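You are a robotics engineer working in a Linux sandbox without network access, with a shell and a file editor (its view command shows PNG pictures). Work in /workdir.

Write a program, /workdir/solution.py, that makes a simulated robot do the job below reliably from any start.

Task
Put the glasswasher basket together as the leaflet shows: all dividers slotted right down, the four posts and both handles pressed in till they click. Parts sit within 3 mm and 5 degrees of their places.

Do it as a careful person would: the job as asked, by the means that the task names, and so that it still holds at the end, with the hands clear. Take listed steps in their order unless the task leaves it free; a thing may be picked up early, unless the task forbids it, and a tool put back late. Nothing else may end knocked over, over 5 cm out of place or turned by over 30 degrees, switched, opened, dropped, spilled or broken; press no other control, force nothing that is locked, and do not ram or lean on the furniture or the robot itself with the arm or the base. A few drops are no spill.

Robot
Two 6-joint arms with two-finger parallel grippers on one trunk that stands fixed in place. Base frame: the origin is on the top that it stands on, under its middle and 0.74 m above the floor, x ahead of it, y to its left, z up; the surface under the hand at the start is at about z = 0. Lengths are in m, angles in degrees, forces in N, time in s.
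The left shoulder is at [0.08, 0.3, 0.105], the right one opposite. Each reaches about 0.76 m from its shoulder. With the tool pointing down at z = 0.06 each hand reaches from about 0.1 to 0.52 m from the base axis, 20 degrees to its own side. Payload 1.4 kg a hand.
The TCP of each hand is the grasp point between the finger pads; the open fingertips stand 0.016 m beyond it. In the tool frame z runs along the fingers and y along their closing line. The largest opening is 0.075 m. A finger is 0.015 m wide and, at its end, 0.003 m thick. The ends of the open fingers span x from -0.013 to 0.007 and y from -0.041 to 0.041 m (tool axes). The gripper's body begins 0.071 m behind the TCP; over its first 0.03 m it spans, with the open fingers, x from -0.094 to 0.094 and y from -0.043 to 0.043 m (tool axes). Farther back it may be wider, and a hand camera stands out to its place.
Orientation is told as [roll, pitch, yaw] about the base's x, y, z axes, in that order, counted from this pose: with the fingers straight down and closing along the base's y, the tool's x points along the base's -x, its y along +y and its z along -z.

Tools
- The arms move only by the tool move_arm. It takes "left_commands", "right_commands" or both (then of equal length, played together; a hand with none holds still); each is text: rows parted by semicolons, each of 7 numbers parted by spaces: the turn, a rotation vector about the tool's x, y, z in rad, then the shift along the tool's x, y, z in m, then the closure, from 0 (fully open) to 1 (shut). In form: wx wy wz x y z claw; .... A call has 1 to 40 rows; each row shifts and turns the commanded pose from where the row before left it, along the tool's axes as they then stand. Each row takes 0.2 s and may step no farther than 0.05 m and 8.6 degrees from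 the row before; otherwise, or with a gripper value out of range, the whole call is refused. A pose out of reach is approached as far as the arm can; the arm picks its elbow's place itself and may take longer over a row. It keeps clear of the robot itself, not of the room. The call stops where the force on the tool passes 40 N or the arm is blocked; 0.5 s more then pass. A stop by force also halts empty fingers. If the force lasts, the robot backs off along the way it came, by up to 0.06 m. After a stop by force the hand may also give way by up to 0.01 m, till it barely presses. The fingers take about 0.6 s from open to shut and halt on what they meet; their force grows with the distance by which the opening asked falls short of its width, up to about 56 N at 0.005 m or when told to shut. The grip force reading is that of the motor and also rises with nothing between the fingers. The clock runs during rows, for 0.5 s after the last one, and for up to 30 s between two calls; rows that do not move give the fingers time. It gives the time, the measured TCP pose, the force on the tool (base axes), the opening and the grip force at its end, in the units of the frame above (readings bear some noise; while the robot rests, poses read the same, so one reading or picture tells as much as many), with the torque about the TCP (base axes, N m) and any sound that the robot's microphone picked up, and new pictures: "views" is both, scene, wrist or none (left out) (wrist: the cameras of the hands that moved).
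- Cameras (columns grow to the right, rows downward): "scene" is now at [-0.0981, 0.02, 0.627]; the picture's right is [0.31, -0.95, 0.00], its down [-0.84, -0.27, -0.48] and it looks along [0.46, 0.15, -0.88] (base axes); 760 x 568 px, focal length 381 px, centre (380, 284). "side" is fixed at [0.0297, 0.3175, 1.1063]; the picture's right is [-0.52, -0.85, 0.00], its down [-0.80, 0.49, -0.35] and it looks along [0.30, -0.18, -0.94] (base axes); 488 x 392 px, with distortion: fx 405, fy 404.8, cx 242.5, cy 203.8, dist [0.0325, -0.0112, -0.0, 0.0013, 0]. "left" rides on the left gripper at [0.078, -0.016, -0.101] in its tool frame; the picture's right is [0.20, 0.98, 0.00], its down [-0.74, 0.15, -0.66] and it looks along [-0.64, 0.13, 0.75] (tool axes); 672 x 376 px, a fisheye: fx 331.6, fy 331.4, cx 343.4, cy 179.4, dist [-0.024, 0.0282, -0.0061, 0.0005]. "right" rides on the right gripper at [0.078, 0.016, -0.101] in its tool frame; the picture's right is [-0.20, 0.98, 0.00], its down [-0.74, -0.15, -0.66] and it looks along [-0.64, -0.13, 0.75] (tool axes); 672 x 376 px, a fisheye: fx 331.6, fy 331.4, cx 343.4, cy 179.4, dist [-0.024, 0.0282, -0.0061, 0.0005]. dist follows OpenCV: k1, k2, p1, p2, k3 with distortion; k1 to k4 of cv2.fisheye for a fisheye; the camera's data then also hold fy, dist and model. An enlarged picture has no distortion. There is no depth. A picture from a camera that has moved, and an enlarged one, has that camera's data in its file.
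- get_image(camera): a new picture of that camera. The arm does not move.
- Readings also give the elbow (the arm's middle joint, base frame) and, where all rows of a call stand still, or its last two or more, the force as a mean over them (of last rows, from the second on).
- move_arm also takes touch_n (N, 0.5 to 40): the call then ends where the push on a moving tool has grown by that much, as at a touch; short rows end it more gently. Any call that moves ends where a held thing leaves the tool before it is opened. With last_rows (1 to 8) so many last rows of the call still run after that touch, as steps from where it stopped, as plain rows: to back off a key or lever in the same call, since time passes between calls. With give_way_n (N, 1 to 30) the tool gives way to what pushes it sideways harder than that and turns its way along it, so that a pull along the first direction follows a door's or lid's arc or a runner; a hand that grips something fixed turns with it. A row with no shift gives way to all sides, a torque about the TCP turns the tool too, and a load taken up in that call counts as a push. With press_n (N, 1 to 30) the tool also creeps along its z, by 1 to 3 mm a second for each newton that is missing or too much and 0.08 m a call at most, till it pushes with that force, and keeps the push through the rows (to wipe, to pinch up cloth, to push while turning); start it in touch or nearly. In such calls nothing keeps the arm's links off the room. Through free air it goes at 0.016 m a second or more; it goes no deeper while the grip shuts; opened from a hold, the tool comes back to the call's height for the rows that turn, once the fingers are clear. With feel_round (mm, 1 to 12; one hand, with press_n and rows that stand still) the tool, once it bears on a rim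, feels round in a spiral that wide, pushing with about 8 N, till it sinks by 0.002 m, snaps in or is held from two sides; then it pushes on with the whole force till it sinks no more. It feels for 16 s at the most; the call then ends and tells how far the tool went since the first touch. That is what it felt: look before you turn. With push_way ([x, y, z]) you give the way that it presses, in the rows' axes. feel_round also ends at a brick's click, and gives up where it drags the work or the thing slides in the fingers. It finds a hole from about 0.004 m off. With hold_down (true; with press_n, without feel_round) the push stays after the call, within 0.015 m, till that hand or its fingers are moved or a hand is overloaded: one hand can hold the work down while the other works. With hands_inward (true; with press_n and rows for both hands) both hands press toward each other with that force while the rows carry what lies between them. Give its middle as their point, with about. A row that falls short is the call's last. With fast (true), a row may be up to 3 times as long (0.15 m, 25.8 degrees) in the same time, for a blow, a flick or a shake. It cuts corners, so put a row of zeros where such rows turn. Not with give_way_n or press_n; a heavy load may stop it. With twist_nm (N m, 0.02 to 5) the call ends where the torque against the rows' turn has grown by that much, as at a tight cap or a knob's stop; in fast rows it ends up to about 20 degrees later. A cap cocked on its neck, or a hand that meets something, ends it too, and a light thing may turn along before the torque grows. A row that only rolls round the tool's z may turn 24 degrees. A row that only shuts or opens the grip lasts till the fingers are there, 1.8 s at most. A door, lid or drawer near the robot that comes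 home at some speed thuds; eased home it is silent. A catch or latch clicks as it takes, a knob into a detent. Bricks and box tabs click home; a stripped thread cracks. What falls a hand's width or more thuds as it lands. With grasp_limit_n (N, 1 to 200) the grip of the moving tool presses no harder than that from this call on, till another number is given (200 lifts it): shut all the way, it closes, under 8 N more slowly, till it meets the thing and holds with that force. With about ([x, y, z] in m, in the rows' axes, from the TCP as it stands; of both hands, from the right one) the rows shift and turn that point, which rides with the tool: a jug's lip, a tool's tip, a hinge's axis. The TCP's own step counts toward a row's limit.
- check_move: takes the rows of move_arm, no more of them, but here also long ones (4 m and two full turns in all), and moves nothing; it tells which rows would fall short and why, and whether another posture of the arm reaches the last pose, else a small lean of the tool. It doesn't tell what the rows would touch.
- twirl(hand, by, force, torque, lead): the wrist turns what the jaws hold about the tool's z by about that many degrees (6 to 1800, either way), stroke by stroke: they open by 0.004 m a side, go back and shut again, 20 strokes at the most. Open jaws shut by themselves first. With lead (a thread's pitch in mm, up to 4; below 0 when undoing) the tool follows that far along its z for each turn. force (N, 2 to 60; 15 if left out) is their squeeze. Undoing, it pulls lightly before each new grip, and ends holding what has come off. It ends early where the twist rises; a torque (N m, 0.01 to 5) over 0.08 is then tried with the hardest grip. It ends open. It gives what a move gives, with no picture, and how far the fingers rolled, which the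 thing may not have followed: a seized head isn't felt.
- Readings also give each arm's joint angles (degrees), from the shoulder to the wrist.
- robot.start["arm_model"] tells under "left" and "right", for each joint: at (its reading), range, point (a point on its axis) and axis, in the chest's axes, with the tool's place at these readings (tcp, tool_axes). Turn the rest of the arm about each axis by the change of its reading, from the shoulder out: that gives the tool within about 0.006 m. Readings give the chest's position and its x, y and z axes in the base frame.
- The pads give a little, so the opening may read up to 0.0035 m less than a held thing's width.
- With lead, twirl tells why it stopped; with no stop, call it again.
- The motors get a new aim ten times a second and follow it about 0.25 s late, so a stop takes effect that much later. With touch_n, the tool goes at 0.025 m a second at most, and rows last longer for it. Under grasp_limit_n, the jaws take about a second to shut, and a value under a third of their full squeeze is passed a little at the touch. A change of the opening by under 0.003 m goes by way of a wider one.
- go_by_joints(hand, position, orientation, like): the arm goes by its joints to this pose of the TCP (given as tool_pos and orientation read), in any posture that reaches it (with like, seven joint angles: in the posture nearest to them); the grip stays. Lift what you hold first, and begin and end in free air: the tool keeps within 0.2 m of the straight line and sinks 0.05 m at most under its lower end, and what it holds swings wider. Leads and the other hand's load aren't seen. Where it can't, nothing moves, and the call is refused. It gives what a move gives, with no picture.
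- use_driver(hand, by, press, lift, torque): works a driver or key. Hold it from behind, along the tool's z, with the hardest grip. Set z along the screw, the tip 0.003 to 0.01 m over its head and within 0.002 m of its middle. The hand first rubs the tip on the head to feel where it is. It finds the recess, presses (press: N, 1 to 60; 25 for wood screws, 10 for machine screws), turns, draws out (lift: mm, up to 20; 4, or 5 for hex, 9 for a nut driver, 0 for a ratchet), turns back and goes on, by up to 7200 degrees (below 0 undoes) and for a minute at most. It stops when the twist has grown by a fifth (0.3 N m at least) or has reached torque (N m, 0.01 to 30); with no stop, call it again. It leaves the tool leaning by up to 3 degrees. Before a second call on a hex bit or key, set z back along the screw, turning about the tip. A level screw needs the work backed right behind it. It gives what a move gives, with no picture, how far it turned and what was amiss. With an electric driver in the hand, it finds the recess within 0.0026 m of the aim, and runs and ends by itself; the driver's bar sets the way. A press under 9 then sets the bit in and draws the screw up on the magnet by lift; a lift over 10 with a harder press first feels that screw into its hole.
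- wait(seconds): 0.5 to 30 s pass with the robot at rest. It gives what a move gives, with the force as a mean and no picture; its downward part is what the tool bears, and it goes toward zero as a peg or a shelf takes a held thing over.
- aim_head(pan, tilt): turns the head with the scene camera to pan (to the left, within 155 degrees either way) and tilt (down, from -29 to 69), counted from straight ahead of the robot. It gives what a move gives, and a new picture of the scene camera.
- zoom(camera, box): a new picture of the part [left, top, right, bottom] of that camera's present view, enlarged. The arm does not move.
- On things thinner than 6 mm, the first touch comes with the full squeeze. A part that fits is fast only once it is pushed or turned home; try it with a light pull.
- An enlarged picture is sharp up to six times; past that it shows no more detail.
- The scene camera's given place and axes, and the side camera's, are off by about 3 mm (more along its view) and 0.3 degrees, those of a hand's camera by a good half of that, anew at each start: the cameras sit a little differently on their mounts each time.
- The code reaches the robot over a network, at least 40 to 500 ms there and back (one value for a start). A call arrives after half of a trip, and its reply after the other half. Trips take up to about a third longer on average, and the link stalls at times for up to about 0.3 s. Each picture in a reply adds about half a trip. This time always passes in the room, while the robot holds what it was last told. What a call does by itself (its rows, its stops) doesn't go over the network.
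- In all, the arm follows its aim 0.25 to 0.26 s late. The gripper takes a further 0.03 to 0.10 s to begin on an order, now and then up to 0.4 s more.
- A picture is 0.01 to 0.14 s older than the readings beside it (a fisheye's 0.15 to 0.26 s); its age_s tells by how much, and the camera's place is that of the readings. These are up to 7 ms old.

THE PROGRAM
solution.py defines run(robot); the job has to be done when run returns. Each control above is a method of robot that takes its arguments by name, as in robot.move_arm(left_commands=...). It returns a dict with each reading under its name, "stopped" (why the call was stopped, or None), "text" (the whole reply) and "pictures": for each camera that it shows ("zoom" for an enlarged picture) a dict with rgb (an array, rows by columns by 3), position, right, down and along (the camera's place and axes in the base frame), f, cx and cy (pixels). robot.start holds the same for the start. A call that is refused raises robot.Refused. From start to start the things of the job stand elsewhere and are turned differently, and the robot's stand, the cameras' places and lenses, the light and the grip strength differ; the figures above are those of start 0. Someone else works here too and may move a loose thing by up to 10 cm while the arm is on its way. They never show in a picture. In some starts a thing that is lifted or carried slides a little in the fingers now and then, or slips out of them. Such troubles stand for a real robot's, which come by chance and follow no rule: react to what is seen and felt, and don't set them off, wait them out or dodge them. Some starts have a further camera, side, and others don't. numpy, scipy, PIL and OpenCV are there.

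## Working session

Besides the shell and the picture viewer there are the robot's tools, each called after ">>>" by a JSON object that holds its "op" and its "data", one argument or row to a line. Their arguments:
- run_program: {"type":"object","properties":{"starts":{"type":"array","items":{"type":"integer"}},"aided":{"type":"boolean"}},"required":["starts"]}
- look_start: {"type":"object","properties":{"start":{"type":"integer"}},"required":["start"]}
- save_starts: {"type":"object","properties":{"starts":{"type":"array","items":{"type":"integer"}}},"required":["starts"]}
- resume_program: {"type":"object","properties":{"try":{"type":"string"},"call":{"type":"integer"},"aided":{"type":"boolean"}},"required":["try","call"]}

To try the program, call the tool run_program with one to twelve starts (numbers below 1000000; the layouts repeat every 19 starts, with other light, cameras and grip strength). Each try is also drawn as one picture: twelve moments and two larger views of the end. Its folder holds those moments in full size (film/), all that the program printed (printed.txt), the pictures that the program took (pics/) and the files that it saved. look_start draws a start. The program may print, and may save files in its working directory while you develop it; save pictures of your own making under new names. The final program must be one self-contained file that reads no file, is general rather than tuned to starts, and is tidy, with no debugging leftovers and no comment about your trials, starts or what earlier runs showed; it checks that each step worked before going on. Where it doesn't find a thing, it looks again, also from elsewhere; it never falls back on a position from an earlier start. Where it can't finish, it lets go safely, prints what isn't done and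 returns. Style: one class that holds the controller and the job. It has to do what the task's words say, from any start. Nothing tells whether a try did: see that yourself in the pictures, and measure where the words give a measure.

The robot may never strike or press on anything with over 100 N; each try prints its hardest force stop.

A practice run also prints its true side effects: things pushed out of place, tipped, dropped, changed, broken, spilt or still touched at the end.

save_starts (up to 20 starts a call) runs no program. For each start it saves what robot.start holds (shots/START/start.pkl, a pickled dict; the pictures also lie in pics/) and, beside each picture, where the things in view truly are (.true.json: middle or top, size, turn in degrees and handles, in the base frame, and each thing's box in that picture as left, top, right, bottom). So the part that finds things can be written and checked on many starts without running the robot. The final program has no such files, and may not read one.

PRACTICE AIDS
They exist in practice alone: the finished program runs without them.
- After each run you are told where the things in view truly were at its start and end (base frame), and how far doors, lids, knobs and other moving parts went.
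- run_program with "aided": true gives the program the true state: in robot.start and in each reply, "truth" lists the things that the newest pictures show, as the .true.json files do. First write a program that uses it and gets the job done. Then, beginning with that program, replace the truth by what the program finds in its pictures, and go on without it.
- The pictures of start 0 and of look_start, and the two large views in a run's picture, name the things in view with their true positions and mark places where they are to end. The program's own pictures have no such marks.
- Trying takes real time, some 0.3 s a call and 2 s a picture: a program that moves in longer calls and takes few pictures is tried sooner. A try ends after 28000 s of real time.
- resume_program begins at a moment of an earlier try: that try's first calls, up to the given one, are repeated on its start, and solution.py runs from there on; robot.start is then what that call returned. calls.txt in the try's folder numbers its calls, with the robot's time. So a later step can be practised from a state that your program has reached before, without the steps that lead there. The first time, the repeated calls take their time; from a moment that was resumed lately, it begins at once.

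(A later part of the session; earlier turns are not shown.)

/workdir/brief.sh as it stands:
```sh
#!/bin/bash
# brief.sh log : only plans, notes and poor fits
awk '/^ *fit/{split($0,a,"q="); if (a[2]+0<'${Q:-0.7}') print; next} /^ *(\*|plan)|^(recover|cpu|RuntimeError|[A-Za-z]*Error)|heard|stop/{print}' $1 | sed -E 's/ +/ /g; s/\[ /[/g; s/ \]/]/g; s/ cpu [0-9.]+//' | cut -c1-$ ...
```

>>> {"op": "run_program", "data": {
  "starts": [28,37,23,35,25,24,34,77777,123456,500009,4321,2026],
  "aided": true
}}

```text
start 28: the program ran to its end; ended at 681 s after 427 calls; force stops 0; side effects: none; picture: runs/020_start28/film.png
truly, at the start (base frame, m): glasswasher basket middle [0.328, 0.215, 0.036], turned -87.0 degrees; long divider middle [0.353, 0.545, 0.034], turned 7.0 degrees; long divider middle [0.359, 0.495, 0.034], turned 7.0 degrees; cross divider middle [0.309, -0.063, 0.034], turned -91.0 degrees; cross divider middle [0.308, -0.108, 0.034], turned -91.0 degrees; cross divider middle [0.308, -0.153, 0.034], turned -91.0 degrees; cross divider middle [0.307, -0.198, 0.034], turned -91.0 degrees; stacking post middle [0.492, -0.065, 0.052], turned -91.0 degrees; stacking post middle [0.491, -0.11, 0.052], turned -91.0 degrees; stacking post middle [0.491, -0.155, 0.052], turned -91.0 degrees; stacking post middle [0.49, -0.2, 0.052], turned -91.0 degrees; basket handle middle [0.26, 0.605, 0.039], turned -83.0 degrees; basket handle middle [0.429, 0.624, 0.039], turned -83.0 degrees; basket post pan middle [0.351, -0.131, 0.012], turned -91.0 degrees; glasswasher basket leaflet middle [0.616, 0.209, 0.133], turned -88.0 degrees; basket handle pan middle [0.351, 0.56, 0.012], turned -83.0 degrees
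truly, at the end (base frame, m): glasswasher basket middle [0.328, 0.215, 0.036], turned -87.0 degrees; long divider middle [0.37, 0.217, 0.036], turned -87.0 degrees; long divider middle [0.286, 0.213, 0.036], turned -87.0 degrees; cross divider middle [0.33, 0.181, 0.036], turned -87.0 degrees; cross divider middle [0.327, 0.248, 0.036], turned -87.0 degrees; cross divider middle [0.323, 0.316, 0.036], turned -87.0 degrees; cross divider middle [0.334, 0.114, 0.036], turned -87.0 degrees; stacking post middle [0.187, 0.381, 0.102], turned -12.0 degrees; stacking post middle [0.45, 0.396, 0.102], turned -57.0 degrees; stacking post middle [0.469, 0.048, 0.102], turned -147.0 degrees; stacking post middle [0.206, 0.034, 0.102], turned -87.0 degrees; basket handle middle [0.337, 0.038, 0.089], turned -87.0 degrees; basket handle middle [0.318, 0.392, 0.089], turned -87.0 degrees; basket post pan middle [0.351, -0.131, 0.012], turned -91.0 degrees; glasswasher basket leaflet middle [0.616, 0.209, 0.133], turned -88.0 degrees
seated 12

start 37: the program ran to its end; ended at 711 s after 426 calls; force stops 0; side effects: none; picture: runs/020_start37/film.png
truly, at the start (base frame, m): glasswasher basket middle [0.317, 0.108, 0.036], turned -84.0 degrees; long divider middle [0.389, 0.446, 0.034], turned 6.0 degrees; long divider middle [0.394, 0.396, 0.034], turned 6.0 degrees; cross divider middle [0.326, -0.179, 0.034], turned -93.0 degrees; cross divider middle [0.324, -0.224, 0.034], turned -93.0 degrees; cross divider middle [0.322, -0.269, 0.034], turned -93.0 degrees; cross divider middle [0.32, -0.313, 0.034], turned -93.0 degrees; stacking post middle [0.509, -0.187, 0.052], turned -93.0 degrees; stacking post middle [0.507, -0.232, 0.052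], turned -93.0 degrees; stacking post middle [0.505, -0.277, 0.052], turned -93.0 degrees; stacking post middle [0.503, -0.322, 0.052], turned -93.0 degrees; basket handle middle [0.297, 0.508, 0.039], turned -84.0 degrees; basket handle middle [0.467, 0.524, 0.039], turned -84.0 degrees; basket post pan middle [0.366, -0.248, 0.012], turned -93.0 degrees; basket handle pan middle [0.387, 0.461, 0.012], turned -84.0 degrees; glasswasher basket leaflet middle [0.616, 0.102, 0.133], turned -90.0 degrees
truly, at the end (base frame, m): glasswasher basket middle [0.317, 0.108, 0.036], turned -84.0 degrees; long divider middle [0.275, 0.104, 0.036], turned -84.0 degrees; long divider middle [0.359, 0.112, 0.036], turned -84.0 degrees; cross divider middle [0.307, 0.208, 0.036], turned -84.0 degrees; cross divider middle [0.313, 0.142, 0.036], turned -84.0 degrees; cross divider middle [0.32, 0.074, 0.036], turned -84.0 degrees; cross divider middle [0.327, 0.007, 0.036], turned -84.0 degrees; stacking post middle [0.43, 0.294, 0.102], turned -128.0 degrees; stacking post middle [0.203, -0.078, 0.102], turned -143.0 degrees; stacking post middle [0.465, -0.053, 0.102], turned -85.0 degrees; stacking post middle [0.169, 0.268, 0.102], turned -9.0 degrees; basket handle middle [0.334, -0.069, 0.089], turned -84.0 degrees; basket handle middle [0.299, 0.284, 0.089], turned -84.0 degrees; basket post pan middle [0.366, -0.249, 0.012], turned -93.0 degrees; basket handle pan middle [0.387, 0.461, 0.012], turned -84.0 degrees
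seated 12

start 23: the program ran to its end; ended at 1003 s after 474 calls; force stops 0; side effects: none; picture: runs/020_start23/film.png
truly, at the start (base frame, m): glasswasher basket middle [0.299, 0.049, 0.036], turned -91.0 degrees; long divider middle [0.321, 0.374, 0.034], turned -1.0 degrees; long divider middle [0.32, 0.324, 0.034], turned -1.0 degrees; cross divider middle [0.276, -0.214, 0.034], turned -91.0 degrees; cross divider middle [0.275, -0.259, 0.034], turned -91.0 degrees; cross divider middle [0.274, -0.304, 0.034], turned -91.0 degrees; cross divider middle [0.273, -0.349, 0.034], turned -91.0 degrees; stacking post middle [0.459, -0.218, 0.052], turned -91.0 degrees; stacking post middle [0.458, -0.263, 0.052], turned -91.0 degrees; stacking post middle [0.457, -0.308, 0.052], turned -91.0 degrees; stacking post middle [0.456, -0.353, 0.052], turned -91.0 degrees; basket handle middle [0.237, 0.445, 0.039], turned -91.0 degrees; basket handle middle [0.407, 0.443, 0.039], turned -91.0 degrees; basket post pan middle [0.318, -0.282, 0.012], turned -91.0 degrees; basket handle pan middle [0.321, 0.389, 0.012], turned -91.0 degrees; glasswasher basket leaflet middle [0.575, 0.05, 0.133], turned -90.0 degrees
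truly, at the end (base frame, m): glasswasher basket middle [0.298, 0.048, 0.036], turned -91.0 degrees; long divider middle [0.341, 0.047, 0.036], turned -91.0 degrees; long divider middle [0.257, 0.048, 0.036], turned -91.0 degrees; cross divider middle [0.299, 0.081, 0.036], turned -91.0 degrees; cross divider middle [0.298, 0.014, 0.036], turned -91.0 degrees; cross divider middle [0.297, -0.054, 0.036], turned -91.0 degrees; cross divider middle [0.3, 0.149, 0.036], turned -91.0 degrees; stacking post middle [0.428, -0.128, 0.102], turned -92.0 degrees; stacking post middle [0.169, 0.223, 0.102], turned -75.0 degrees; stacking post middle [0.165, -0.125, 0.102], turned -91.0 degrees; stacking post middle [0.432, 0.22, 0.102], turned -45.0 degrees; basket handle middle [0.296, -0.129, 0.089], turned -91.0 degrees; basket handle middle [0.301, 0.225, 0.089], turned -91.0 degrees; basket handle pan middle [0.321, 0.388, 0.012], turned -91.0 degrees; basket post pan middle [0.317, -0.281, 0.012], turned -91.0 degrees
seated 12

start 35: the program ran to its end; ended at 347 s after 214 calls; force stops 0; side effects: none; picture: runs/020_start35/film.png
truly, at the start (base frame, m): glasswasher basket middle [0.355, 0.132, 0.036], turned -142.0 degrees; long divider middle [0.643, 0.336, 0.034], turned -37.0 degrees; long divider middle [0.613, 0.296, 0.034], turned -37.0 degrees; cross divider middle [0.205, -0.097, 0.034], turned -139.0 degrees; cross divider middle [0.171, -0.126, 0.034], turned -139.0 degrees; cross divider middle [0.136, -0.155, 0.034], turned -139.0 degrees; cross divider middle [0.102, -0.185, 0.034], turned -139.0 degrees; stacking post middle [0.324, -0.236, 0.052], turned -139.0 degrees; stacking post middle [0.289, -0.265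, 0.052], turned -139.0 degrees; stacking post middle [0.255, -0.294, 0.052], turned -139.0 degrees; stacking post middle [0.221, -0.324, 0.052], turned -139.0 degrees; basket handle middle [0.617, 0.443, 0.039], turned -127.0 degrees; basket handle middle [0.753, 0.341, 0.039], turned -127.0 degrees; basket post pan middle [0.181, -0.173, 0.012], turned -139.0 degrees; basket handle pan middle [0.652, 0.348, 0.012], turned -127.0 degrees; glasswasher basket leaflet middle [0.586, -0.09, 0.133], turned -134.0 degrees
truly, at the end (base frame, m): glasswasher basket middle [0.355, 0.133, 0.036], turned -142.0 degrees; long divider middle [0.381, 0.099, 0.036], turned 38.0 degrees; long divider middle [0.329, 0.165, 0.036], turned 38.0 degrees; cross divider middle [0.434, 0.195, 0.036], turned -142.0 degrees; cross divider middle [0.328, 0.111, 0.036], turned -142.0 degrees; cross divider middle [0.382, 0.153, 0.036], turned -142.0 degrees; cross divider middle [0.101, -0.186, 0.034], turned -139.0 degrees; stacking post middle [0.323, -0.236, 0.052], turned -139.0 degrees; stacking post middle [0.289, -0.266, 0.052], turned -139.0 degrees; stacking post middle [0.254, -0.295, 0.052], turned -139.0 degrees; stacking post middle [0.22, -0.325, 0.052], turned -139.0 degrees; basket handle middle [0.618, 0.444, 0.039], turned -127.0 degrees; basket handle middle [0.754, 0.343, 0.039], turned -127.0 degrees; basket post pan middle [0.18, -0.175, 0.012], turned -139.0 degrees
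Trying again: no way to bring a cross divider to its place
Trying again: no way to bring a cross divider to its place
Trying again: no way to bring a cross divider to its place
Trying again: no way to bring a cross divider to its place
Trying again: no way to bring a cross divider to its place
Stopped: no way to bring a cross divider to its place
Not done: 1 of the cross dividers
Not done: 2 of the handles
Not done: 4 of the posts
seated 5

start 25: the program ran to its end; ended at 761 s after 419 calls; force stops 0; side effects: none; picture: runs/020_start25/film.png
truly, at the start (base frame, m): glasswasher basket middle [0.312, 0.005, 0.036], turned -84.0 degrees; long divider middle [0.39, 0.341, 0.034], turned -1.0 degrees; long divider middle [0.389, 0.291, 0.034], turned -1.0 degrees; cross divider middle [0.331, -0.278, 0.034], turned -91.0 degrees; cross divider middle [0.33, -0.323, 0.034], turned -91.0 degrees; cross divider middle [0.329, -0.368, 0.034], turned -91.0 degrees; cross divider middle [0.328, -0.413, 0.034], turned -91.0 degrees; stacking post middle [0.514, -0.282, 0.052], turned -91.0 degrees; stacking post middle [0.513, -0.327, 0.052], turned -91.0 degrees; stacking post middle [0.512, -0.372, 0.052], turned -91.0 degrees; stacking post middle [0.511, -0.417, 0.052], turned -91.0 degrees; basket handle middle [0.306, 0.412, 0.039], turned -91.0 degrees; basket handle middle [0.476, 0.409, 0.039], turned -91.0 degrees; basket handle pan middle [0.39, 0.356, 0.012], turned -91.0 degrees; basket post pan middle [0.372, -0.346, 0.012], turned -91.0 degrees; glasswasher basket leaflet middle [0.613, 0.014, 0.133], turned -89.0 degrees
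truly, at the end (base frame, m): glasswasher basket middle [0.31, 0.004, 0.036], turned -84.0 degrees; long divider middle [0.353, 0.009, 0.036], turned -84.0 degrees; long divider middle [0.269, 0.0, 0.036], turned -84.0 degrees; cross divider middle [0.322, -0.096, 0.036], turned -84.0 degrees; cross divider middle [0.3, 0.105, 0.036], turned -84.0 degrees; cross divider middle [0.308, 0.038, 0.036], turned -84.0 degrees; cross divider middle [0.314, -0.029, 0.036], turned -84.0 degrees; stacking post middle [0.423, 0.191, 0.102], turned 6.0 degrees; stacking post middle [0.198, -0.183, 0.102], turned -100.0 degrees; stacking post middle [0.161, 0.163, 0.102], turned 81.0 degrees; stacking post middle [0.459, -0.155, 0.102], turned -84.0 degrees; basket handle middle [0.329, -0.172, 0.089], turned -84.0 degrees; basket handle middle [0.292, 0.18, 0.089], turned -84.0 degrees; basket handle pan middle [0.39, 0.356, 0.012], turned -91.0 degrees; basket post pan middle [0.372, -0.346, 0.012], turned -91.0 degrees
seated 12

start 24: the program ran to its end; ended at 727 s after 455 calls; force stops 0; side effects: none; picture: runs/020_start24/film.png
truly, at the start (base frame, m): glasswasher basket middle [0.351, 0.009, 0.036], turned -94.0 degrees; long divider middle [0.352, 0.338, 0.034], turned 1.0 degrees; long divider middle [0.352, 0.288, 0.034], turned 1.0 degrees; cross divider middle [0.307, -0.272, 0.034], turned -94.0 degrees; cross divider middle [0.304, -0.317, 0.034], turned -94.0 degrees; cross divider middle [0.302, -0.362, 0.034], turned -94.0 degrees; cross divider middle [0.299, -0.407, 0.034], turned -94.0 degrees; stacking post middle [0.49, -0.284, 0.052], turned -94.0 degrees; stacking post middle [0.487, -0.329, 0.052], turned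 -94.0 degrees; stacking post middle [0.484, -0.374, 0.052], turned -94.0 degrees; stacking post middle [0.481, -0.419, 0.052], turned -94.0 degrees; basket handle middle [0.266, 0.406, 0.039], turned -89.0 degrees; basket handle middle [0.436, 0.409, 0.039], turned -89.0 degrees; basket handle pan middle [0.351, 0.353, 0.012], turned -89.0 degrees; basket post pan middle [0.346, -0.342, 0.012], turned -94.0 degrees; glasswasher basket leaflet middle [0.627, 0.015, 0.133], turned -91.0 degrees
truly, at the end (base frame, m): glasswasher basket middle [0.35, 0.008, 0.036], turned -94.0 degrees; long divider middle [0.392, 0.005, 0.036], turned -94.0 degrees; long divider middle [0.308, 0.011, 0.036], turned -94.0 degrees; cross divider middle [0.352, 0.042, 0.036], turned -94.0 degrees; cross divider middle [0.342, -0.093, 0.036], turned -94.0 degrees; cross divider middle [0.348, -0.025, 0.036], turned -94.0 degrees; cross divider middle [0.358, 0.109, 0.036], turned -94.0 degrees; stacking post middle [0.493, 0.172, 0.102], turned -20.0 degrees; stacking post middle [0.468, -0.175, 0.102], turned -94.0 degrees; stacking post middle [0.231, 0.191, 0.102], turned 71.0 degrees; stacking post middle [0.206, -0.156, 0.102], turned -95.0 degrees; basket handle middle [0.337, -0.168, 0.089], turned -95.0 degrees; basket handle middle [0.362, 0.185, 0.089], turned -94.0 degrees; basket post pan middle [0.346, -0.342, 0.012], turned -94.0 degrees; basket handle pan middle [0.351, 0.352, 0.012], turned -89.0 degrees
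seated 12

start 34: the program ran to its end; ended at 903 s after 501 calls; force stops 0; side effects: none; picture: runs/020_start34/film.png
truly, at the start (base frame, m): glasswasher basket middle [0.306, -0.01, 0.036], turned -89.0 degrees; long divider middle [0.375, 0.338, 0.034], turned -3.0 degrees; long divider middle [0.372, 0.288, 0.034], turned -3.0 degrees; cross divider middle [0.349, -0.273, 0.034], turned -93.0 degrees; cross divider middle [0.347, -0.318, 0.034], turned -93.0 degrees; cross divider middle [0.344, -0.363, 0.034], turned -93.0 degrees; cross divider middle [0.341, -0.408, 0.034], turned -93.0 degrees; stacking post middle [0.532, -0.284, 0.052], turned -93.0 degrees; stacking post middle [0.529, -0.328, 0.052], turned -93.0 degrees; stacking post middle [0.527, -0.373, 0.052], turned -93.0 degrees; stacking post middle [0.524, -0.418, 0.052], turned -93.0 degrees; basket handle middle [0.294, 0.412, 0.039], turned -93.0 degrees; basket handle middle [0.463, 0.403, 0.039], turned -93.0 degrees; basket handle pan middle [0.376, 0.353, 0.012], turned -93.0 degrees; basket post pan middle [0.388, -0.343, 0.012], turned -93.0 degrees; glasswasher basket leaflet middle [0.629, 0.002, 0.133], turned -90.0 degrees
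truly, at the end (base frame, m): glasswasher basket middle [0.306, -0.01, 0.036], turned -89.0 degrees; long divider middle [0.263, -0.011, 0.036], turned -89.0 degrees; long divider middle [0.347, -0.01, 0.036], turned -89.0 degrees; cross divider middle [0.306, -0.044, 0.036], turned -89.0 degrees; cross divider middle [0.304, 0.091, 0.036], turned -89.0 degrees; cross divider middle [0.304, 0.024, 0.036], turned -89.0 degrees; cross divider middle [0.306, -0.112, 0.036], turned -89.0 degrees; stacking post middle [0.435, 0.165, 0.102], turned -2.0 degrees; stacking post middle [0.172, 0.162, 0.102], turned 1.0 degrees; stacking post middle [0.176, -0.186, 0.102], turned -30.0 degrees; stacking post middle [0.439, -0.183, 0.102], turned -89.0 degrees; basket handle middle [0.308, -0.187, 0.089], turned -89.0 degrees; basket handle middle [0.303, 0.167, 0.089], turned -89.0 degrees; basket handle pan middle [0.375, 0.356, 0.012], turned -93.0 degrees; basket post pan middle [0.386, -0.346, 0.012], turned -93.0 degrees
Trying again: the post does not go in
Trying again: the post does not go in
seated 12

start 77777: the program ran to its end; ended at 713 s after 430 calls; force stops 0; side effects: none; picture: runs/020_start77777/film.png
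truly, at the start (base frame, m): glasswasher basket middle [0.333, 0.047, 0.036], turned -93.0 degrees; long divider middle [0.389, 0.374, 0.034], turned -1.0 degrees; long divider middle [0.389, 0.324, 0.034], turned -1.0 degrees; cross divider middle [0.34, -0.211, 0.034], turned -90.0 degrees; cross divider middle [0.341, -0.256, 0.034], turned -90.0 degrees; cross divider middle [0.341, -0.301, 0.034], turned -90.0 degrees; cross divider middle [0.341, -0.346, 0.034], turned -90.0 degrees; stacking post middle [0.523, -0.21, 0.052], turned -90.0 degrees; stacking post middle [0.524, -0.255, 0.052], turned -90.0 degrees; stacking post middle [0.524, -0.3, 0.052], turned -90.0 degrees; stacking post middle [0.524, -0.345, 0.052], turned -90.0 degrees; basket handle middle [0.305, 0.446, 0.039], turned -91.0 degrees; basket handle middle [0.475, 0.443, 0.039], turned -91.0 degrees; basket post pan middle [0.384, -0.278, 0.012], turned -90.0 degrees; basket handle pan middle [0.39, 0.389, 0.012], turned -91.0 degrees; glasswasher basket leaflet middle [0.623, 0.057, 0.133], turned -92.0 degrees
truly, at the end (base frame, m): glasswasher basket middle [0.332, 0.044, 0.036], turned -93.0 degrees; long divider middle [0.375, 0.042, 0.036], turned -93.0 degrees; long divider middle [0.29, 0.047, 0.036], turned -93.0 degrees; cross divider middle [0.339, 0.145, 0.036], turned -93.0 degrees; cross divider middle [0.327, -0.057, 0.036], turned -93.0 degrees; cross divider middle [0.334, 0.078, 0.036], turned -93.0 degrees; cross divider middle [0.33, 0.011, 0.036], turned -93.0 degrees; stacking post middle [0.211, 0.225, 0.102], turned -79.0 degrees; stacking post middle [0.454, -0.137, 0.102], turned 176.0 degrees; stacking post middle [0.191, -0.122, 0.102], turned -94.0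 degrees; stacking post middle [0.473, 0.211, 0.102], turned -47.0 degrees; basket handle middle [0.322, -0.132, 0.089], turned -93.0 degrees; basket handle middle [0.342, 0.221, 0.089], turned -93.0 degrees; basket post pan middle [0.383, -0.278, 0.012], turned -90.0 degrees; basket handle pan middle [0.389, 0.389, 0.012], turned -91.0 degrees
seated 12

start 123456: the program ran to its end; ended at 815 s after 418 calls; force stops 0; side effects: none; picture: runs/020_start123456/film.png
truly, at the start (base frame, m): glasswasher basket middle [0.28, 0.04, 0.036], turned -85.0 degrees; long divider middle [0.336, 0.366, 0.034], turned 1.0 degrees; long divider middle [0.337, 0.316, 0.034], turned 1.0 degrees; cross divider middle [0.281, -0.215, 0.034], turned -93.0 degrees; cross divider middle [0.279, -0.26, 0.034], turned -93.0 degrees; cross divider middle [0.277, -0.305, 0.034], turned -93.0 degrees; cross divider middle [0.275, -0.35, 0.034], turned -93.0 degrees; stacking post middle [0.464, -0.224, 0.052], turned -93.0 degrees; stacking post middle [0.462, -0.269, 0.052], turned -93.0 degrees; stacking post middle [0.46, -0.314, 0.052], turned -93.0 degrees; stacking post middle [0.457, -0.359, 0.052], turned -93.0 degrees; basket handle middle [0.251, 0.435, 0.039], turned -89.0 degrees; basket handle middle [0.421, 0.437, 0.039], turned -89.0 degrees; basket post pan middle [0.321, -0.284, 0.012], turned -93.0 degrees; basket handle pan middle [0.336, 0.381, 0.012], turned -89.0 degrees; glasswasher basket leaflet middle [0.575, 0.05, 0.133], turned -90.0 degrees
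truly, at the end (base frame, m): glasswasher basket middle [0.279, 0.04, 0.036], turned -85.0 degrees; long divider middle [0.321, 0.043, 0.036], turned -85.0 degrees; long divider middle [0.237, 0.036, 0.036], turned -85.0 degrees; cross divider middle [0.271, 0.141, 0.036], turned -85.0 degrees; cross divider middle [0.281, 0.006, 0.036], turned -85.0 degrees; cross divider middle [0.287, -0.061, 0.036], turned -86.0 degrees; cross divider middle [0.276, 0.074, 0.036], turned -85.0 degrees; stacking post middle [0.134, 0.202, 0.102], turned -71.0 degrees; stacking post middle [0.424, -0.123, 0.102], turned -87.0 degrees; stacking post middle [0.162, -0.144, 0.102], turned -26.0 degrees; stacking post middle [0.396, 0.224, 0.102], turned -26.0 degrees; basket handle middle [0.294, -0.137, 0.089], turned -85.0 degrees; basket handle middle [0.265, 0.216, 0.089], turned -86.0 degrees; basket post pan middle [0.32, -0.284, 0.012], turned -93.0 degrees; basket handle pan middle [0.336, 0.381, 0.012], turned -89.0 degrees
seated 12

start 500009: the program ran to its end; ended at 715 s after 428 calls; force stops 0; side effects: none; picture: runs/020_start500009/film.png
truly, at the start (base frame, m): glasswasher basket middle [0.351, 0.009, 0.036], turned -94.0 degrees; long divider middle [0.352, 0.338, 0.034], turned 1.0 degrees; long divider middle [0.352, 0.288, 0.034], turned 1.0 degrees; cross divider middle [0.307, -0.272, 0.034], turned -94.0 degrees; cross divider middle [0.304, -0.317, 0.034], turned -94.0 degrees; cross divider middle [0.302, -0.362, 0.034], turned -94.0 degrees; cross divider middle [0.299, -0.407, 0.034], turned -94.0 degrees; stacking post middle [0.49, -0.284, 0.052], turned -94.0 degrees; stacking post middle [0.487, -0.329, 0.052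], turned -94.0 degrees; stacking post middle [0.484, -0.374, 0.052], turned -94.0 degrees; stacking post middle [0.481, -0.419, 0.052], turned -94.0 degrees; basket handle middle [0.266, 0.406, 0.039], turned -89.0 degrees; basket handle middle [0.436, 0.409, 0.039], turned -89.0 degrees; basket handle pan middle [0.351, 0.353, 0.012], turned -89.0 degrees; basket post pan middle [0.346, -0.342, 0.012], turned -94.0 degrees; glasswasher basket leaflet middle [0.627, 0.015, 0.133], turned -91.0 degrees
truly, at the end (base frame, m): glasswasher basket middle [0.349, 0.008, 0.036], turned -94.0 degrees; long divider middle [0.39, 0.005, 0.036], turned -94.0 degrees; long divider middle [0.306, 0.011, 0.036], turned -94.0 degrees; cross divider middle [0.341, -0.093, 0.036], turned -94.0 degrees; cross divider middle [0.346, -0.025, 0.036], turned -94.0 degrees; cross divider middle [0.351, 0.042, 0.036], turned -94.0 degrees; cross divider middle [0.356, 0.11, 0.036], turned -94.0 degrees; stacking post middle [0.493, 0.172, 0.102], turned -20.0 degrees; stacking post middle [0.205, -0.156, 0.102], turned -153.0 degrees; stacking post middle [0.467, -0.175, 0.102], turned -94.0 degrees; stacking post middle [0.23, 0.191, 0.102], turned 72.0 degrees; basket handle middle [0.336, -0.168, 0.089], turned -95.0 degrees; basket handle middle [0.362, 0.185, 0.089], turned -94.0 degrees; basket post pan middle [0.344, -0.343, 0.012], turned -94.0 degrees; basket handle pan middle [0.351, 0.348, 0.012], turned -89.0 degrees
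seated 12

start 4321: the program ran to its end; ended at 751 s after 462 calls; force stops 0; side effects: none; picture: runs/020_start4321/film.png
truly, at the start (base frame, m): glasswasher basket middle [0.288, 0.053, 0.036], turned -90.0 degrees; long divider middle [0.325, 0.398, 0.034], turned 8.0 degrees; long divider middle [0.333, 0.348, 0.034], turned 8.0 degrees; cross divider middle [0.292, -0.212, 0.034], turned -91.0 degrees; cross divider middle [0.291, -0.257, 0.034], turned -91.0 degrees; cross divider middle [0.29, -0.302, 0.034], turned -91.0 degrees; cross divider middle [0.289, -0.347, 0.034], turned -91.0 degrees; stacking post middle [0.475, -0.217, 0.052], turned -91.0 degrees; stacking post middle [0.474, -0.262, 0.052], turned -91.0 degrees; stacking post middle [0.473, -0.307, 0.052], turned -91.0 degrees; stacking post middle [0.471, -0.352, 0.052], turned -91.0 degrees; basket handle middle [0.231, 0.455, 0.039], turned -82.0 degrees; basket handle middle [0.399, 0.479, 0.039], turned -82.0 degrees; basket post pan middle [0.333, -0.281, 0.012], turned -91.0 degrees; basket handle pan middle [0.323, 0.413, 0.012], turned -82.0 degrees; glasswasher basket leaflet middle [0.575, 0.05, 0.133], turned -90.0 degrees
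truly, at the end (base frame, m): glasswasher basket middle [0.287, 0.053, 0.036], turned -90.0 degrees; long divider middle [0.244, 0.052, 0.036], turned -90.0 degrees; long divider middle [0.329, 0.053, 0.036], turned -90.0 degrees; cross divider middle [0.287, 0.087, 0.036], turned -90.0 degrees; cross divider middle [0.286, 0.154, 0.036], turned -90.0 degrees; cross divider middle [0.287, 0.019, 0.036], turned -90.0 degrees; cross divider middle [0.287, -0.049, 0.036], turned -90.0 degrees; stacking post middle [0.154, 0.226, 0.102], turned -75.0 degrees; stacking post middle [0.42, -0.12, 0.102], turned -89.0 degrees; stacking post middle [0.157, -0.122, 0.102], turned -30.0 degrees; stacking post middle [0.417, 0.228, 0.102], turned -29.0 degrees; basket handle middle [0.288, -0.124, 0.089], turned -90.0 degrees; basket handle middle [0.286, 0.23, 0.089], turned -90.0 degrees; basket post pan middle [0.332, -0.281, 0.012], turned -91.0 degrees; basket handle pan middle [0.323, 0.412, 0.012], turned -82.0 degrees
Trying again: the right arm fell short
seated 12

start 2026: the program ran to its end; ended at 678 s after 414 calls; force stops 0; side effects: none; picture: runs/020_start2026/film.png
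truly, at the start (base frame, m): glasswasher basket middle [0.302, -0.003, 0.036], turned -95.0 degrees; long divider middle [0.365, 0.348, 0.034], turned 0.0 degrees; long divider middle [0.365, 0.298, 0.034], turned 0.0 degrees; cross divider middle [0.33, -0.261, 0.034], turned -89.0 degrees; cross divider middle [0.331, -0.306, 0.034], turned -89.0 degrees; cross divider middle [0.331, -0.351, 0.034], turned -89.0 degrees; cross divider middle [0.332, -0.396, 0.034], turned -89.0 degrees; stacking post middle [0.513, -0.259, 0.052], turned -89.0 degrees; stacking post middle [0.514, -0.304, 0.052], turned -89.0 degrees; stacking post middle [0.514, -0.349, 0.052], turned -89.0 degrees; stacking post middle [0.515, -0.394, 0.052], turned -89.0 degrees; basket handle middle [0.28, 0.418, 0.039], turned -90.0 degrees; basket handle middle [0.45, 0.418, 0.039], turned -90.0 degrees; basket post pan middle [0.374, -0.328, 0.012], turned -89.0 degrees; basket handle pan middle [0.365, 0.363, 0.012], turned -90.0 degrees; glasswasher basket leaflet middle [0.606, 0.019, 0.133], turned -90.0 degrees
truly, at the end (base frame, m): glasswasher basket middle [0.301, -0.003, 0.036], turned -95.0 degrees; long divider middle [0.259, 0.001, 0.036], turned -95.0 degrees; long divider middle [0.343, -0.006, 0.036], turned -95.0 degrees; cross divider middle [0.298, -0.036, 0.036], turned -95.0 degrees; cross divider middle [0.304, 0.031, 0.036], turned -95.0 degrees; cross divider middle [0.292, -0.103, 0.036], turned -95.0 degrees; cross divider middle [0.31, 0.098, 0.036], turned -95.0 degrees; stacking post middle [0.186, 0.182, 0.102], turned -34.0 degrees; stacking post middle [0.155, -0.164, 0.102], turned 55.0 degrees; stacking post middle [0.417, -0.188, 0.102], turned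 -81.0 degrees; stacking post middle [0.448, 0.159, 0.102], turned -20.0 degrees; basket handle middle [0.286, -0.179, 0.089], turned -95.0 degrees; basket handle middle [0.317, 0.174, 0.089], turned -95.0 degrees; basket handle pan middle [0.365, 0.361, 0.012], turned -91.0 degrees; basket post pan middle [0.374, -0.332, 0.012], turned -89.0 degrees
seated 12
```

```bash
cd /workdir; cp -r src src_015; ./brief.sh runs/020_start35/log.txt | grep -v align | head -40; cat dev/t2.py; ls runs/020_start35/fits/ | grep state
```

```text
 plan left (-15,53,40) cost 6.0 [640.58 339.89 4.15] to [0. -42.2 6.]
 plan left (15,53,40) cost 4.5 [612.23 301.11 4.15] to [0. 42.2 6.]
 plan left (0,53,20) cost 2.5 [202.82 -93.07 3.94] to [101.4 0. 6.]
 fit 42 cross q=0.69 [0.68 0.59 0.78] [248, 64, 565] [0. -1. -0.8 -0.5 -0. -3.5] [-0.1 -0.3 -0. -1.4 -0.2 -0.4]
 fit 50 cross q=0.68 [0.65 0.65 0.74] [210, 60, 538] [-0. 0.1 0. -0.3 -0.2 0.4] [-0.1 -0.3 -0. -0.8 0. -0.7]
 plan left (0,53,20) cost 2.5 [168.66 -122.68 3.94] to [-33.8 0. 6.]
 plan left (0,53,20) cost 2.5 [134.54 -152.11 3.91] to [33.8 0. 6.]
 fit 72 basket q=0.67 [0.67] [571] [0.1 -0.1 0. -0.4 -0.2 0.]
 fit 77 cross q=0.69 [0.75 0.55 0.77] [241, 65, 757] [-0.1 0. -0.1 0.7 1.1 0.3] [-0.1 0.2 -0. -1.7 -0.1 -0.3]
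 fit 78 cross q=0.69 [0.76 0.55 0.77] [241, 65, 759] [-0.1 0. -0.1 0.8 1. 0.3] [-0.1 0.3 -0. -1.9 -0.1 -0.4]
 fit 82 cross q=0.68 [0.73 0.55 0.77] [243, 65, 753] [0. -0. 0. 0.1 -0.1 0.1] [-0.1 0.2 -0. -1.9 -0.2 -0.6]
 fit 83 cross q=0.69 [0.75 0.54 0.78] [243, 68, 750] [0. -0. 0. 0.2 -0.1 0.1] [-0.1 0.5 -0. -2.2 -0.3 -1.]
 fit 87 cross q=0.63 [0.73 0.41 0.74] [211, 58, 731] [-0. 0. -0. -0. 0.3 -0.5] [-0.1 0.1 0. -1.3 -0.3 0.1]
 fit 88 cross q=0.65 [0.77 0.45 0.73] [211, 60, 733] [-0. -0. -0. -0. 0.3 -0.6] [-0.1 0.3 -0. -1.4 -0.3 0.1]
 * PRINT Trying again: no way to bring a cross divider to its place
recover #204
 * PRINT Trying again: no way to bring a cross divider to its place
recover #206
 * PRINT Trying again: no way to bring a cross divider to its place
recover #208
 * PRINT Trying again: no way to bring a cross divider to its place
recover #210
 * PRINT Trying again: no way to bring a cross divider to its place
recover #212
 * PRINT Stopped: no way to bring a cross divider to its place
 * PRINT Not done: 1 of the cross dividers
 * PRINT Not done: 2 of the handles
 * PRINT Not done: 4 of the posts
cpu 24 real 777
 * PRINT seated 5
from core import *
import pickle,time,sys,lay
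np.set_printoptions(precision=3,suppress=True,linewidth=200)
def setup(s):
    st=pickle.load(open(f'/workdir/shots/{s}/start.pkl','rb'))
    job=BasketAssembly(Record(start=st,Refused=KeyError)); d={t['name']:t for t in lay.things(s)}
    P=lambda n,a:pose([*d[n]['centre'][:2],0],(d[n]['yaw']+a)*DEG*Z)
    job.basket=P('glasswasher basket',0); job.pans[0].pose=P('basket handle pan',90); job.pans[1].pose=P('basket post pan',90)
    job.pictures['scene']=dict(position=np.array([-.088,0,.6345]))
    ahead=unit(np.cross(job.pans[0].pose[:3,3]-job.pans[1].pose[:3,3],Z)); side=np.cross(Z,ahead)
    foot=job.basket[:3,3]+ahead*(((corners_of([(BASKET,job.basket)])-job.basket[:3,3])@ahead).max()+.02)
    job.fixtures.append((Record(boxes=np.array([(.05,0,.14,.05,.21,.14)])),frame(foot,[ahead,side,Z])@pose(turn=18*DEG*Y)))
    job.state=dict(st)
    for arm in job.arms:
        T=pose(arm.points[0] * (1, 1, 0) + (.24, .02 * arm.sign, .38), -80 * DEG * Y) @ HAND_DOWN
        job.state[arm.side+'_tool_pos']=T[:3,3]; job.state[arm.side+'_orientation']=[0,-80,0]; job.state[arm.side+'_joint angles']=np.insert(joints_for(arm,T)/DEG,2,0)
    return job
def desc(g): return '(%d,%d,%d)'%(round(g[0,3]*1e3),round(g[2,3]*1e3),round(np.degrees(np.arccos(min(1,-g[2,2])))))
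if __name__=='__main__':
 for s in map(int,sys.argv[1:]):
    job=setup(s); t=time.time(); print('layout',s)
    for kind,places in STEPS:
        pan=[p for p in job.pans if any(k is kind for k,_ in p.parts)][0]; o=[]; places=list(places)
        while places:
            try:
                idx=[i for i,(k,T) in enumerate(pan.parts) if k is kind]
                p=job.plan(kind,[pan.pose@pan.parts[i][1] for i in idx],places); txt='%s%s %.1f'%(p.arm.side[0],desc(p.grip),p.cost)
                del pan.parts[idx[p.source]]
                if p.goal is not p.place:
                    job.loose=[(kind,p.place)]
                    p=job.plan(kind,[job.basket@p.place]+[pan.pose@T for k,T in pan.parts if k is kind],places,0); txt+=' R %s%s %.1f'%(p.arm.side[0],desc(p.grip),p.cost)+' AGAIN'*(p.goal is not p.place)
                    job.loose=[]
                place=p.goal
            except RuntimeError as e: txt='FAIL '+str(e); place=places[0]
            places=[q for q in places if q is not place]
            o.append(txt); job.seated.append((kind,place))
        print('  ',kind.name,' | '.join(o))
    print('  time %.1f'%(time.time()-t))
state0024.pkl
state0039.pkl
state0059.pkl
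state0072.pkl
state0092.pkl
state0107.pkl
state0127.pkl
state0142.pkl
state0162.pkl
state0177.pkl
state0203.pkl
state0204.pkl
state0205.pkl
state0206.pkl
state0207.pkl
state0208.pkl
state0209.pkl
state0210.pkl
state0211.pkl
state0212.pkl
state0213.pkl
```

```bash
cd /workdir && ./brief.sh runs/020_start34/log.txt | awk '/plan.*\(0,(46|61|76)/{p=1} p' | grep -v "inspect [lch]" | head -90; grep -n -B12 -A3 "PRINT Trying" runs/020_start4321/log.txt | sed -E 's/ +/ /g; s/\[ /[/g; s/ \]/]/g; s/ cpu [0-9.]+//' | cut -c1-330
```

```text
 plan right (0,76,60) cost 9.5 [532.54 -288.17 6.14] to [174. -131.5 56.]
 * align [[-0.6, 1.2, 17.1]] lean 1.5
 * align [[-0.1, 0.6, 20.8]] lean 0.2
 * align [[1.4, -0.0, 14.1]] lean 0.6
 * align [[-0.6, -0.2, 14.3]] lean 0.2
 * align [[0.3, -0.9, 9.0]] lean 0.2
 #306 r t=567 n=6 p [445. 160.3 127.] lag [-9.92 -16.02 -34.87] [-5.26 4.96 -0.66] F [-1.6, 0.1, 2.8] w 0.0181 q [44. 39. 68. 20. 61. -19.] ['heard: s
 * align inspect post 1 [[0.0, -0.1, 0.1]]
 plan right (0,76,30) cost 7.8 [526.04 -377.89 5.95] to [-174. 131.5 56.]
 fit 145 post q=0.69 [0.86 0.44 0.78] [66, 109, 605] [-0.2 0. -0.3 0.8 0.9 0.1] [-0. -0.4 0. -1.2 -2.4 -0.2]
 * align [[-2.0, -0.5, 29.5]] lean 0.9
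 * align [[0.2, -1.2, 8.5]] lean 0.2
 #334 r t=622 n=2 p [180.8 -194.3 126.] lag [-1.33 -3.03 -8.02] [-0.74 1.07 0.12] F [-0.4, 2.5, 4.7] w 0.0186 q [52. -35. 129. 70. 111. 46.] ['heard: 
 * align inspect post 1 [[-0.3, -0.1, 0.0]]
 plan right (0,76,30) cost 4.9 [528.3 -332.79 5.99] to [174. 131.5 56.]
 * align [[-0.8, 0.0, 21.1]] lean 1.5
 * align [[0.6, 2.3, 22.5]] lean 0.2
 * align [[-0.5, 2.2, 19.8]] lean 0.4
 * align [[0.4, -0.4, 12.9]] lean 0.4
 * align [[-0.1, -0.7, 8.7]] lean 0.3
 #373 r t=693 n=4 p [184.3 154.6 131.4] lag [-2.58 -19.84 -26.85] [-6.17 1.55 -0.2] F [-0.3, 2.2, 6.3] w 0.0184 q [72. 29. 68. 56. 79. -17.] ['heard: 
 * align inspect post 1 [[0.1, -0.2, -0.0]]
 plan right (0,76,30) cost 2.2 [523.37 -422.82 5.85] to [-174. -131.5 56.]
 fit 172 post q=0.60 [0.55 0.37 0.87] [94, 111, 108] [0. 0.3 0.4 0.8 0.1 4.5] [-0.1 -0.3 0. -0. -1.7 0.5]
 * align [[-1.7, 0.1, 23.8]] lean 1.4
 * align [[-0.9, -0.0, 13.1]] lean 0.4
 * align [[0.3, 0.1, 12.9]] lean 0.2
 * align [[0.6, -0.2, 12.9]] lean 0.1
 * align [[-0.6, -0.8, 13.0]] lean 0.2
 * align [[-0.4, -0.6, 13.0]] lean 0.2
 * align [[0.5, -0.4, 12.9]] lean 0.3
 * align [[-0.4, -0.5, 13.1]] lean 0.2
 * align [[0.4, 0.0, 13.2]] lean 0.2
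 * align [[-0.9, -0.3, 13.1]] lean 0.1
 * align [[0.7, -0.2, 12.9]] lean 0.3
 * PRINT Trying again: the post does not go in
recover #426
 * align [[-1.9, -0.8, 24.8]] lean 1.1
 * align [[-0.1, -0.7, 12.9]] lean 0.6
 * align [[0.1, -0.6, 12.8]] lean 0.3
 * align [[0.3, -0.6, 12.8]] lean 0.3
 * align [[-1.1, -0.9, 13.2]] lean 0.3
 * align [[0.2, -0.4, 13.2]] lean 0.3
 * align [[0.3, -0.2, 13.0]] lean 0.3
 * align [[-0.3, -0.2, 12.9]] lean 0.1
 * align [[1.5, 0.4, 12.7]] lean 0.0
 * align [[-0.9, 0.5, 13.3]] lean 0.2
 fit 220 post q=0.66 [0.51 0.69 0.78] [89, 111, 109] [0.1 0. 0.2 -0.1 -1.3 -0.2] [0. 0.3 -0. 0.3 -0.6 -0.]
 * align [[-0.4, 0.6, 13.4]] lean 0.0
 * PRINT Trying again: the post does not go in
recover #466
 fit 224 post q=0.66 [0.44 0.69 0.84] [99, 116, 129] [-0.2 -0. -0.1 0.5 1. 0.7] [0. 0.4 -0. 0.7 -0.9 0.2]
 * align [[-1.8, -2.4, 22.7]] lean 1.4
 * align [[-0.1, 0.0, 21.7]] lean 0.2
 * align [[2.1, -0.3, 12.4]] lean 0.8
 #484 r t=888 n=3 p [445.4 -185.8 124.6] lag [-6.68 -0.2 -7.74] [-0.44 1.84 0.09] F [5.9, 2.2, 5.5] w 0.0186 q [18. 13. 92. 49. 98. 14.] ['heard: snap
 * align inspect post 1 [[-0.1, -0.1, 0.2]]
 * align inspect post 1 [[0.0, -0.1, 0.1]]
 * align inspect post 1 [[-0.1, -0.1, 0.0]]
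 * align inspect post 1 [[0.1, -0.2, -0.1]]
 * align inspect post 1 [[-0.1, -0.1, 0.1]]
cpu 60 real 1856
 * PRINT seated 12
134- * align inspect long divider 1 [[0.4, -0.1, 0.4], [0.4, -0.1, 1.2]]
135-fetch #92 cross divider 
136- fit 37 rack q=0.96 [0.96] [1261] [-0.4 -0.1 -0. 0.2 -0.1 -1.3]
137- plan right (-65,53,50) cost 10.4 [290.77 -212.03 3.99] to [101.4 0. 6.]
138- #94 r t=169 n=14 p [206. -206.9 107.1] lag [-1.65 -3.35 -4.22] [-0.88 0.05 -0.03] F [1.2, 0.0, 1.8] w 0.0287 q [61. -52. 146. 55. 131. 53.] 
139- fit 38 cross q=0.83 [0.83] [857] [-1.1 -0.6 -0.4 -0.6 -3. -1.]
140- hand [-1.22 -0.27 3.63] [1.89 -3.15 0.29]
141- #96 r t=170 n=2 p [200.5 -211.8 81.3] lag [2.6 0.86 -1.72] [-0.06 -0.51 -0.14] F [0.4, -0.5, 1.7] w 0.0287 q [62. -51. 150. 54. 132. 56.] 
142- #97 r t=172 n=1 p [204.5 -207.2 82.9] lag [2.44 0.37 -1.04] [-0.04 -0.24 -0.34] F [-1.6, 0.1, 0.6] w 0.0287 q [62. -51. 150. 52. 132. 55.] 
143- fit 39 cross q=0.77 [0.77] [737] [-0.4 -0.3 0.1 -0.5 1. -1.4]
144- hand [-1.16 -0.77 3.53] [1.14 -2.19 1.62]
145- #99 r t=173 n=3 p [222.5 -207.3 63.7] lag [4.7 -1.03 -9.23] [-0.41 0.03 -0.53] F [-2.6, 0.5, 4.0] w 0.0287 q [54. -50. 156. 40. 127. 46.] ["right hand out of reach, approached as far as the arm can: row 3 (row 3: the arm would meet the robot's body; short by 0.006 m and 0.0 degrees)"]
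146: * PRINT Trying again: the right arm fell short
147-recover #99
148-park #99 left
149- #100 r t=175 n=6 p [223.2 -206.2 116.6] lag [-0.7 -1.1 7.1] [0.12 -0.11 0.15] F [0.4, -2.6, -2.5] w 0.0287 q [54. -48. 143. 51. 127. 46.] 
```

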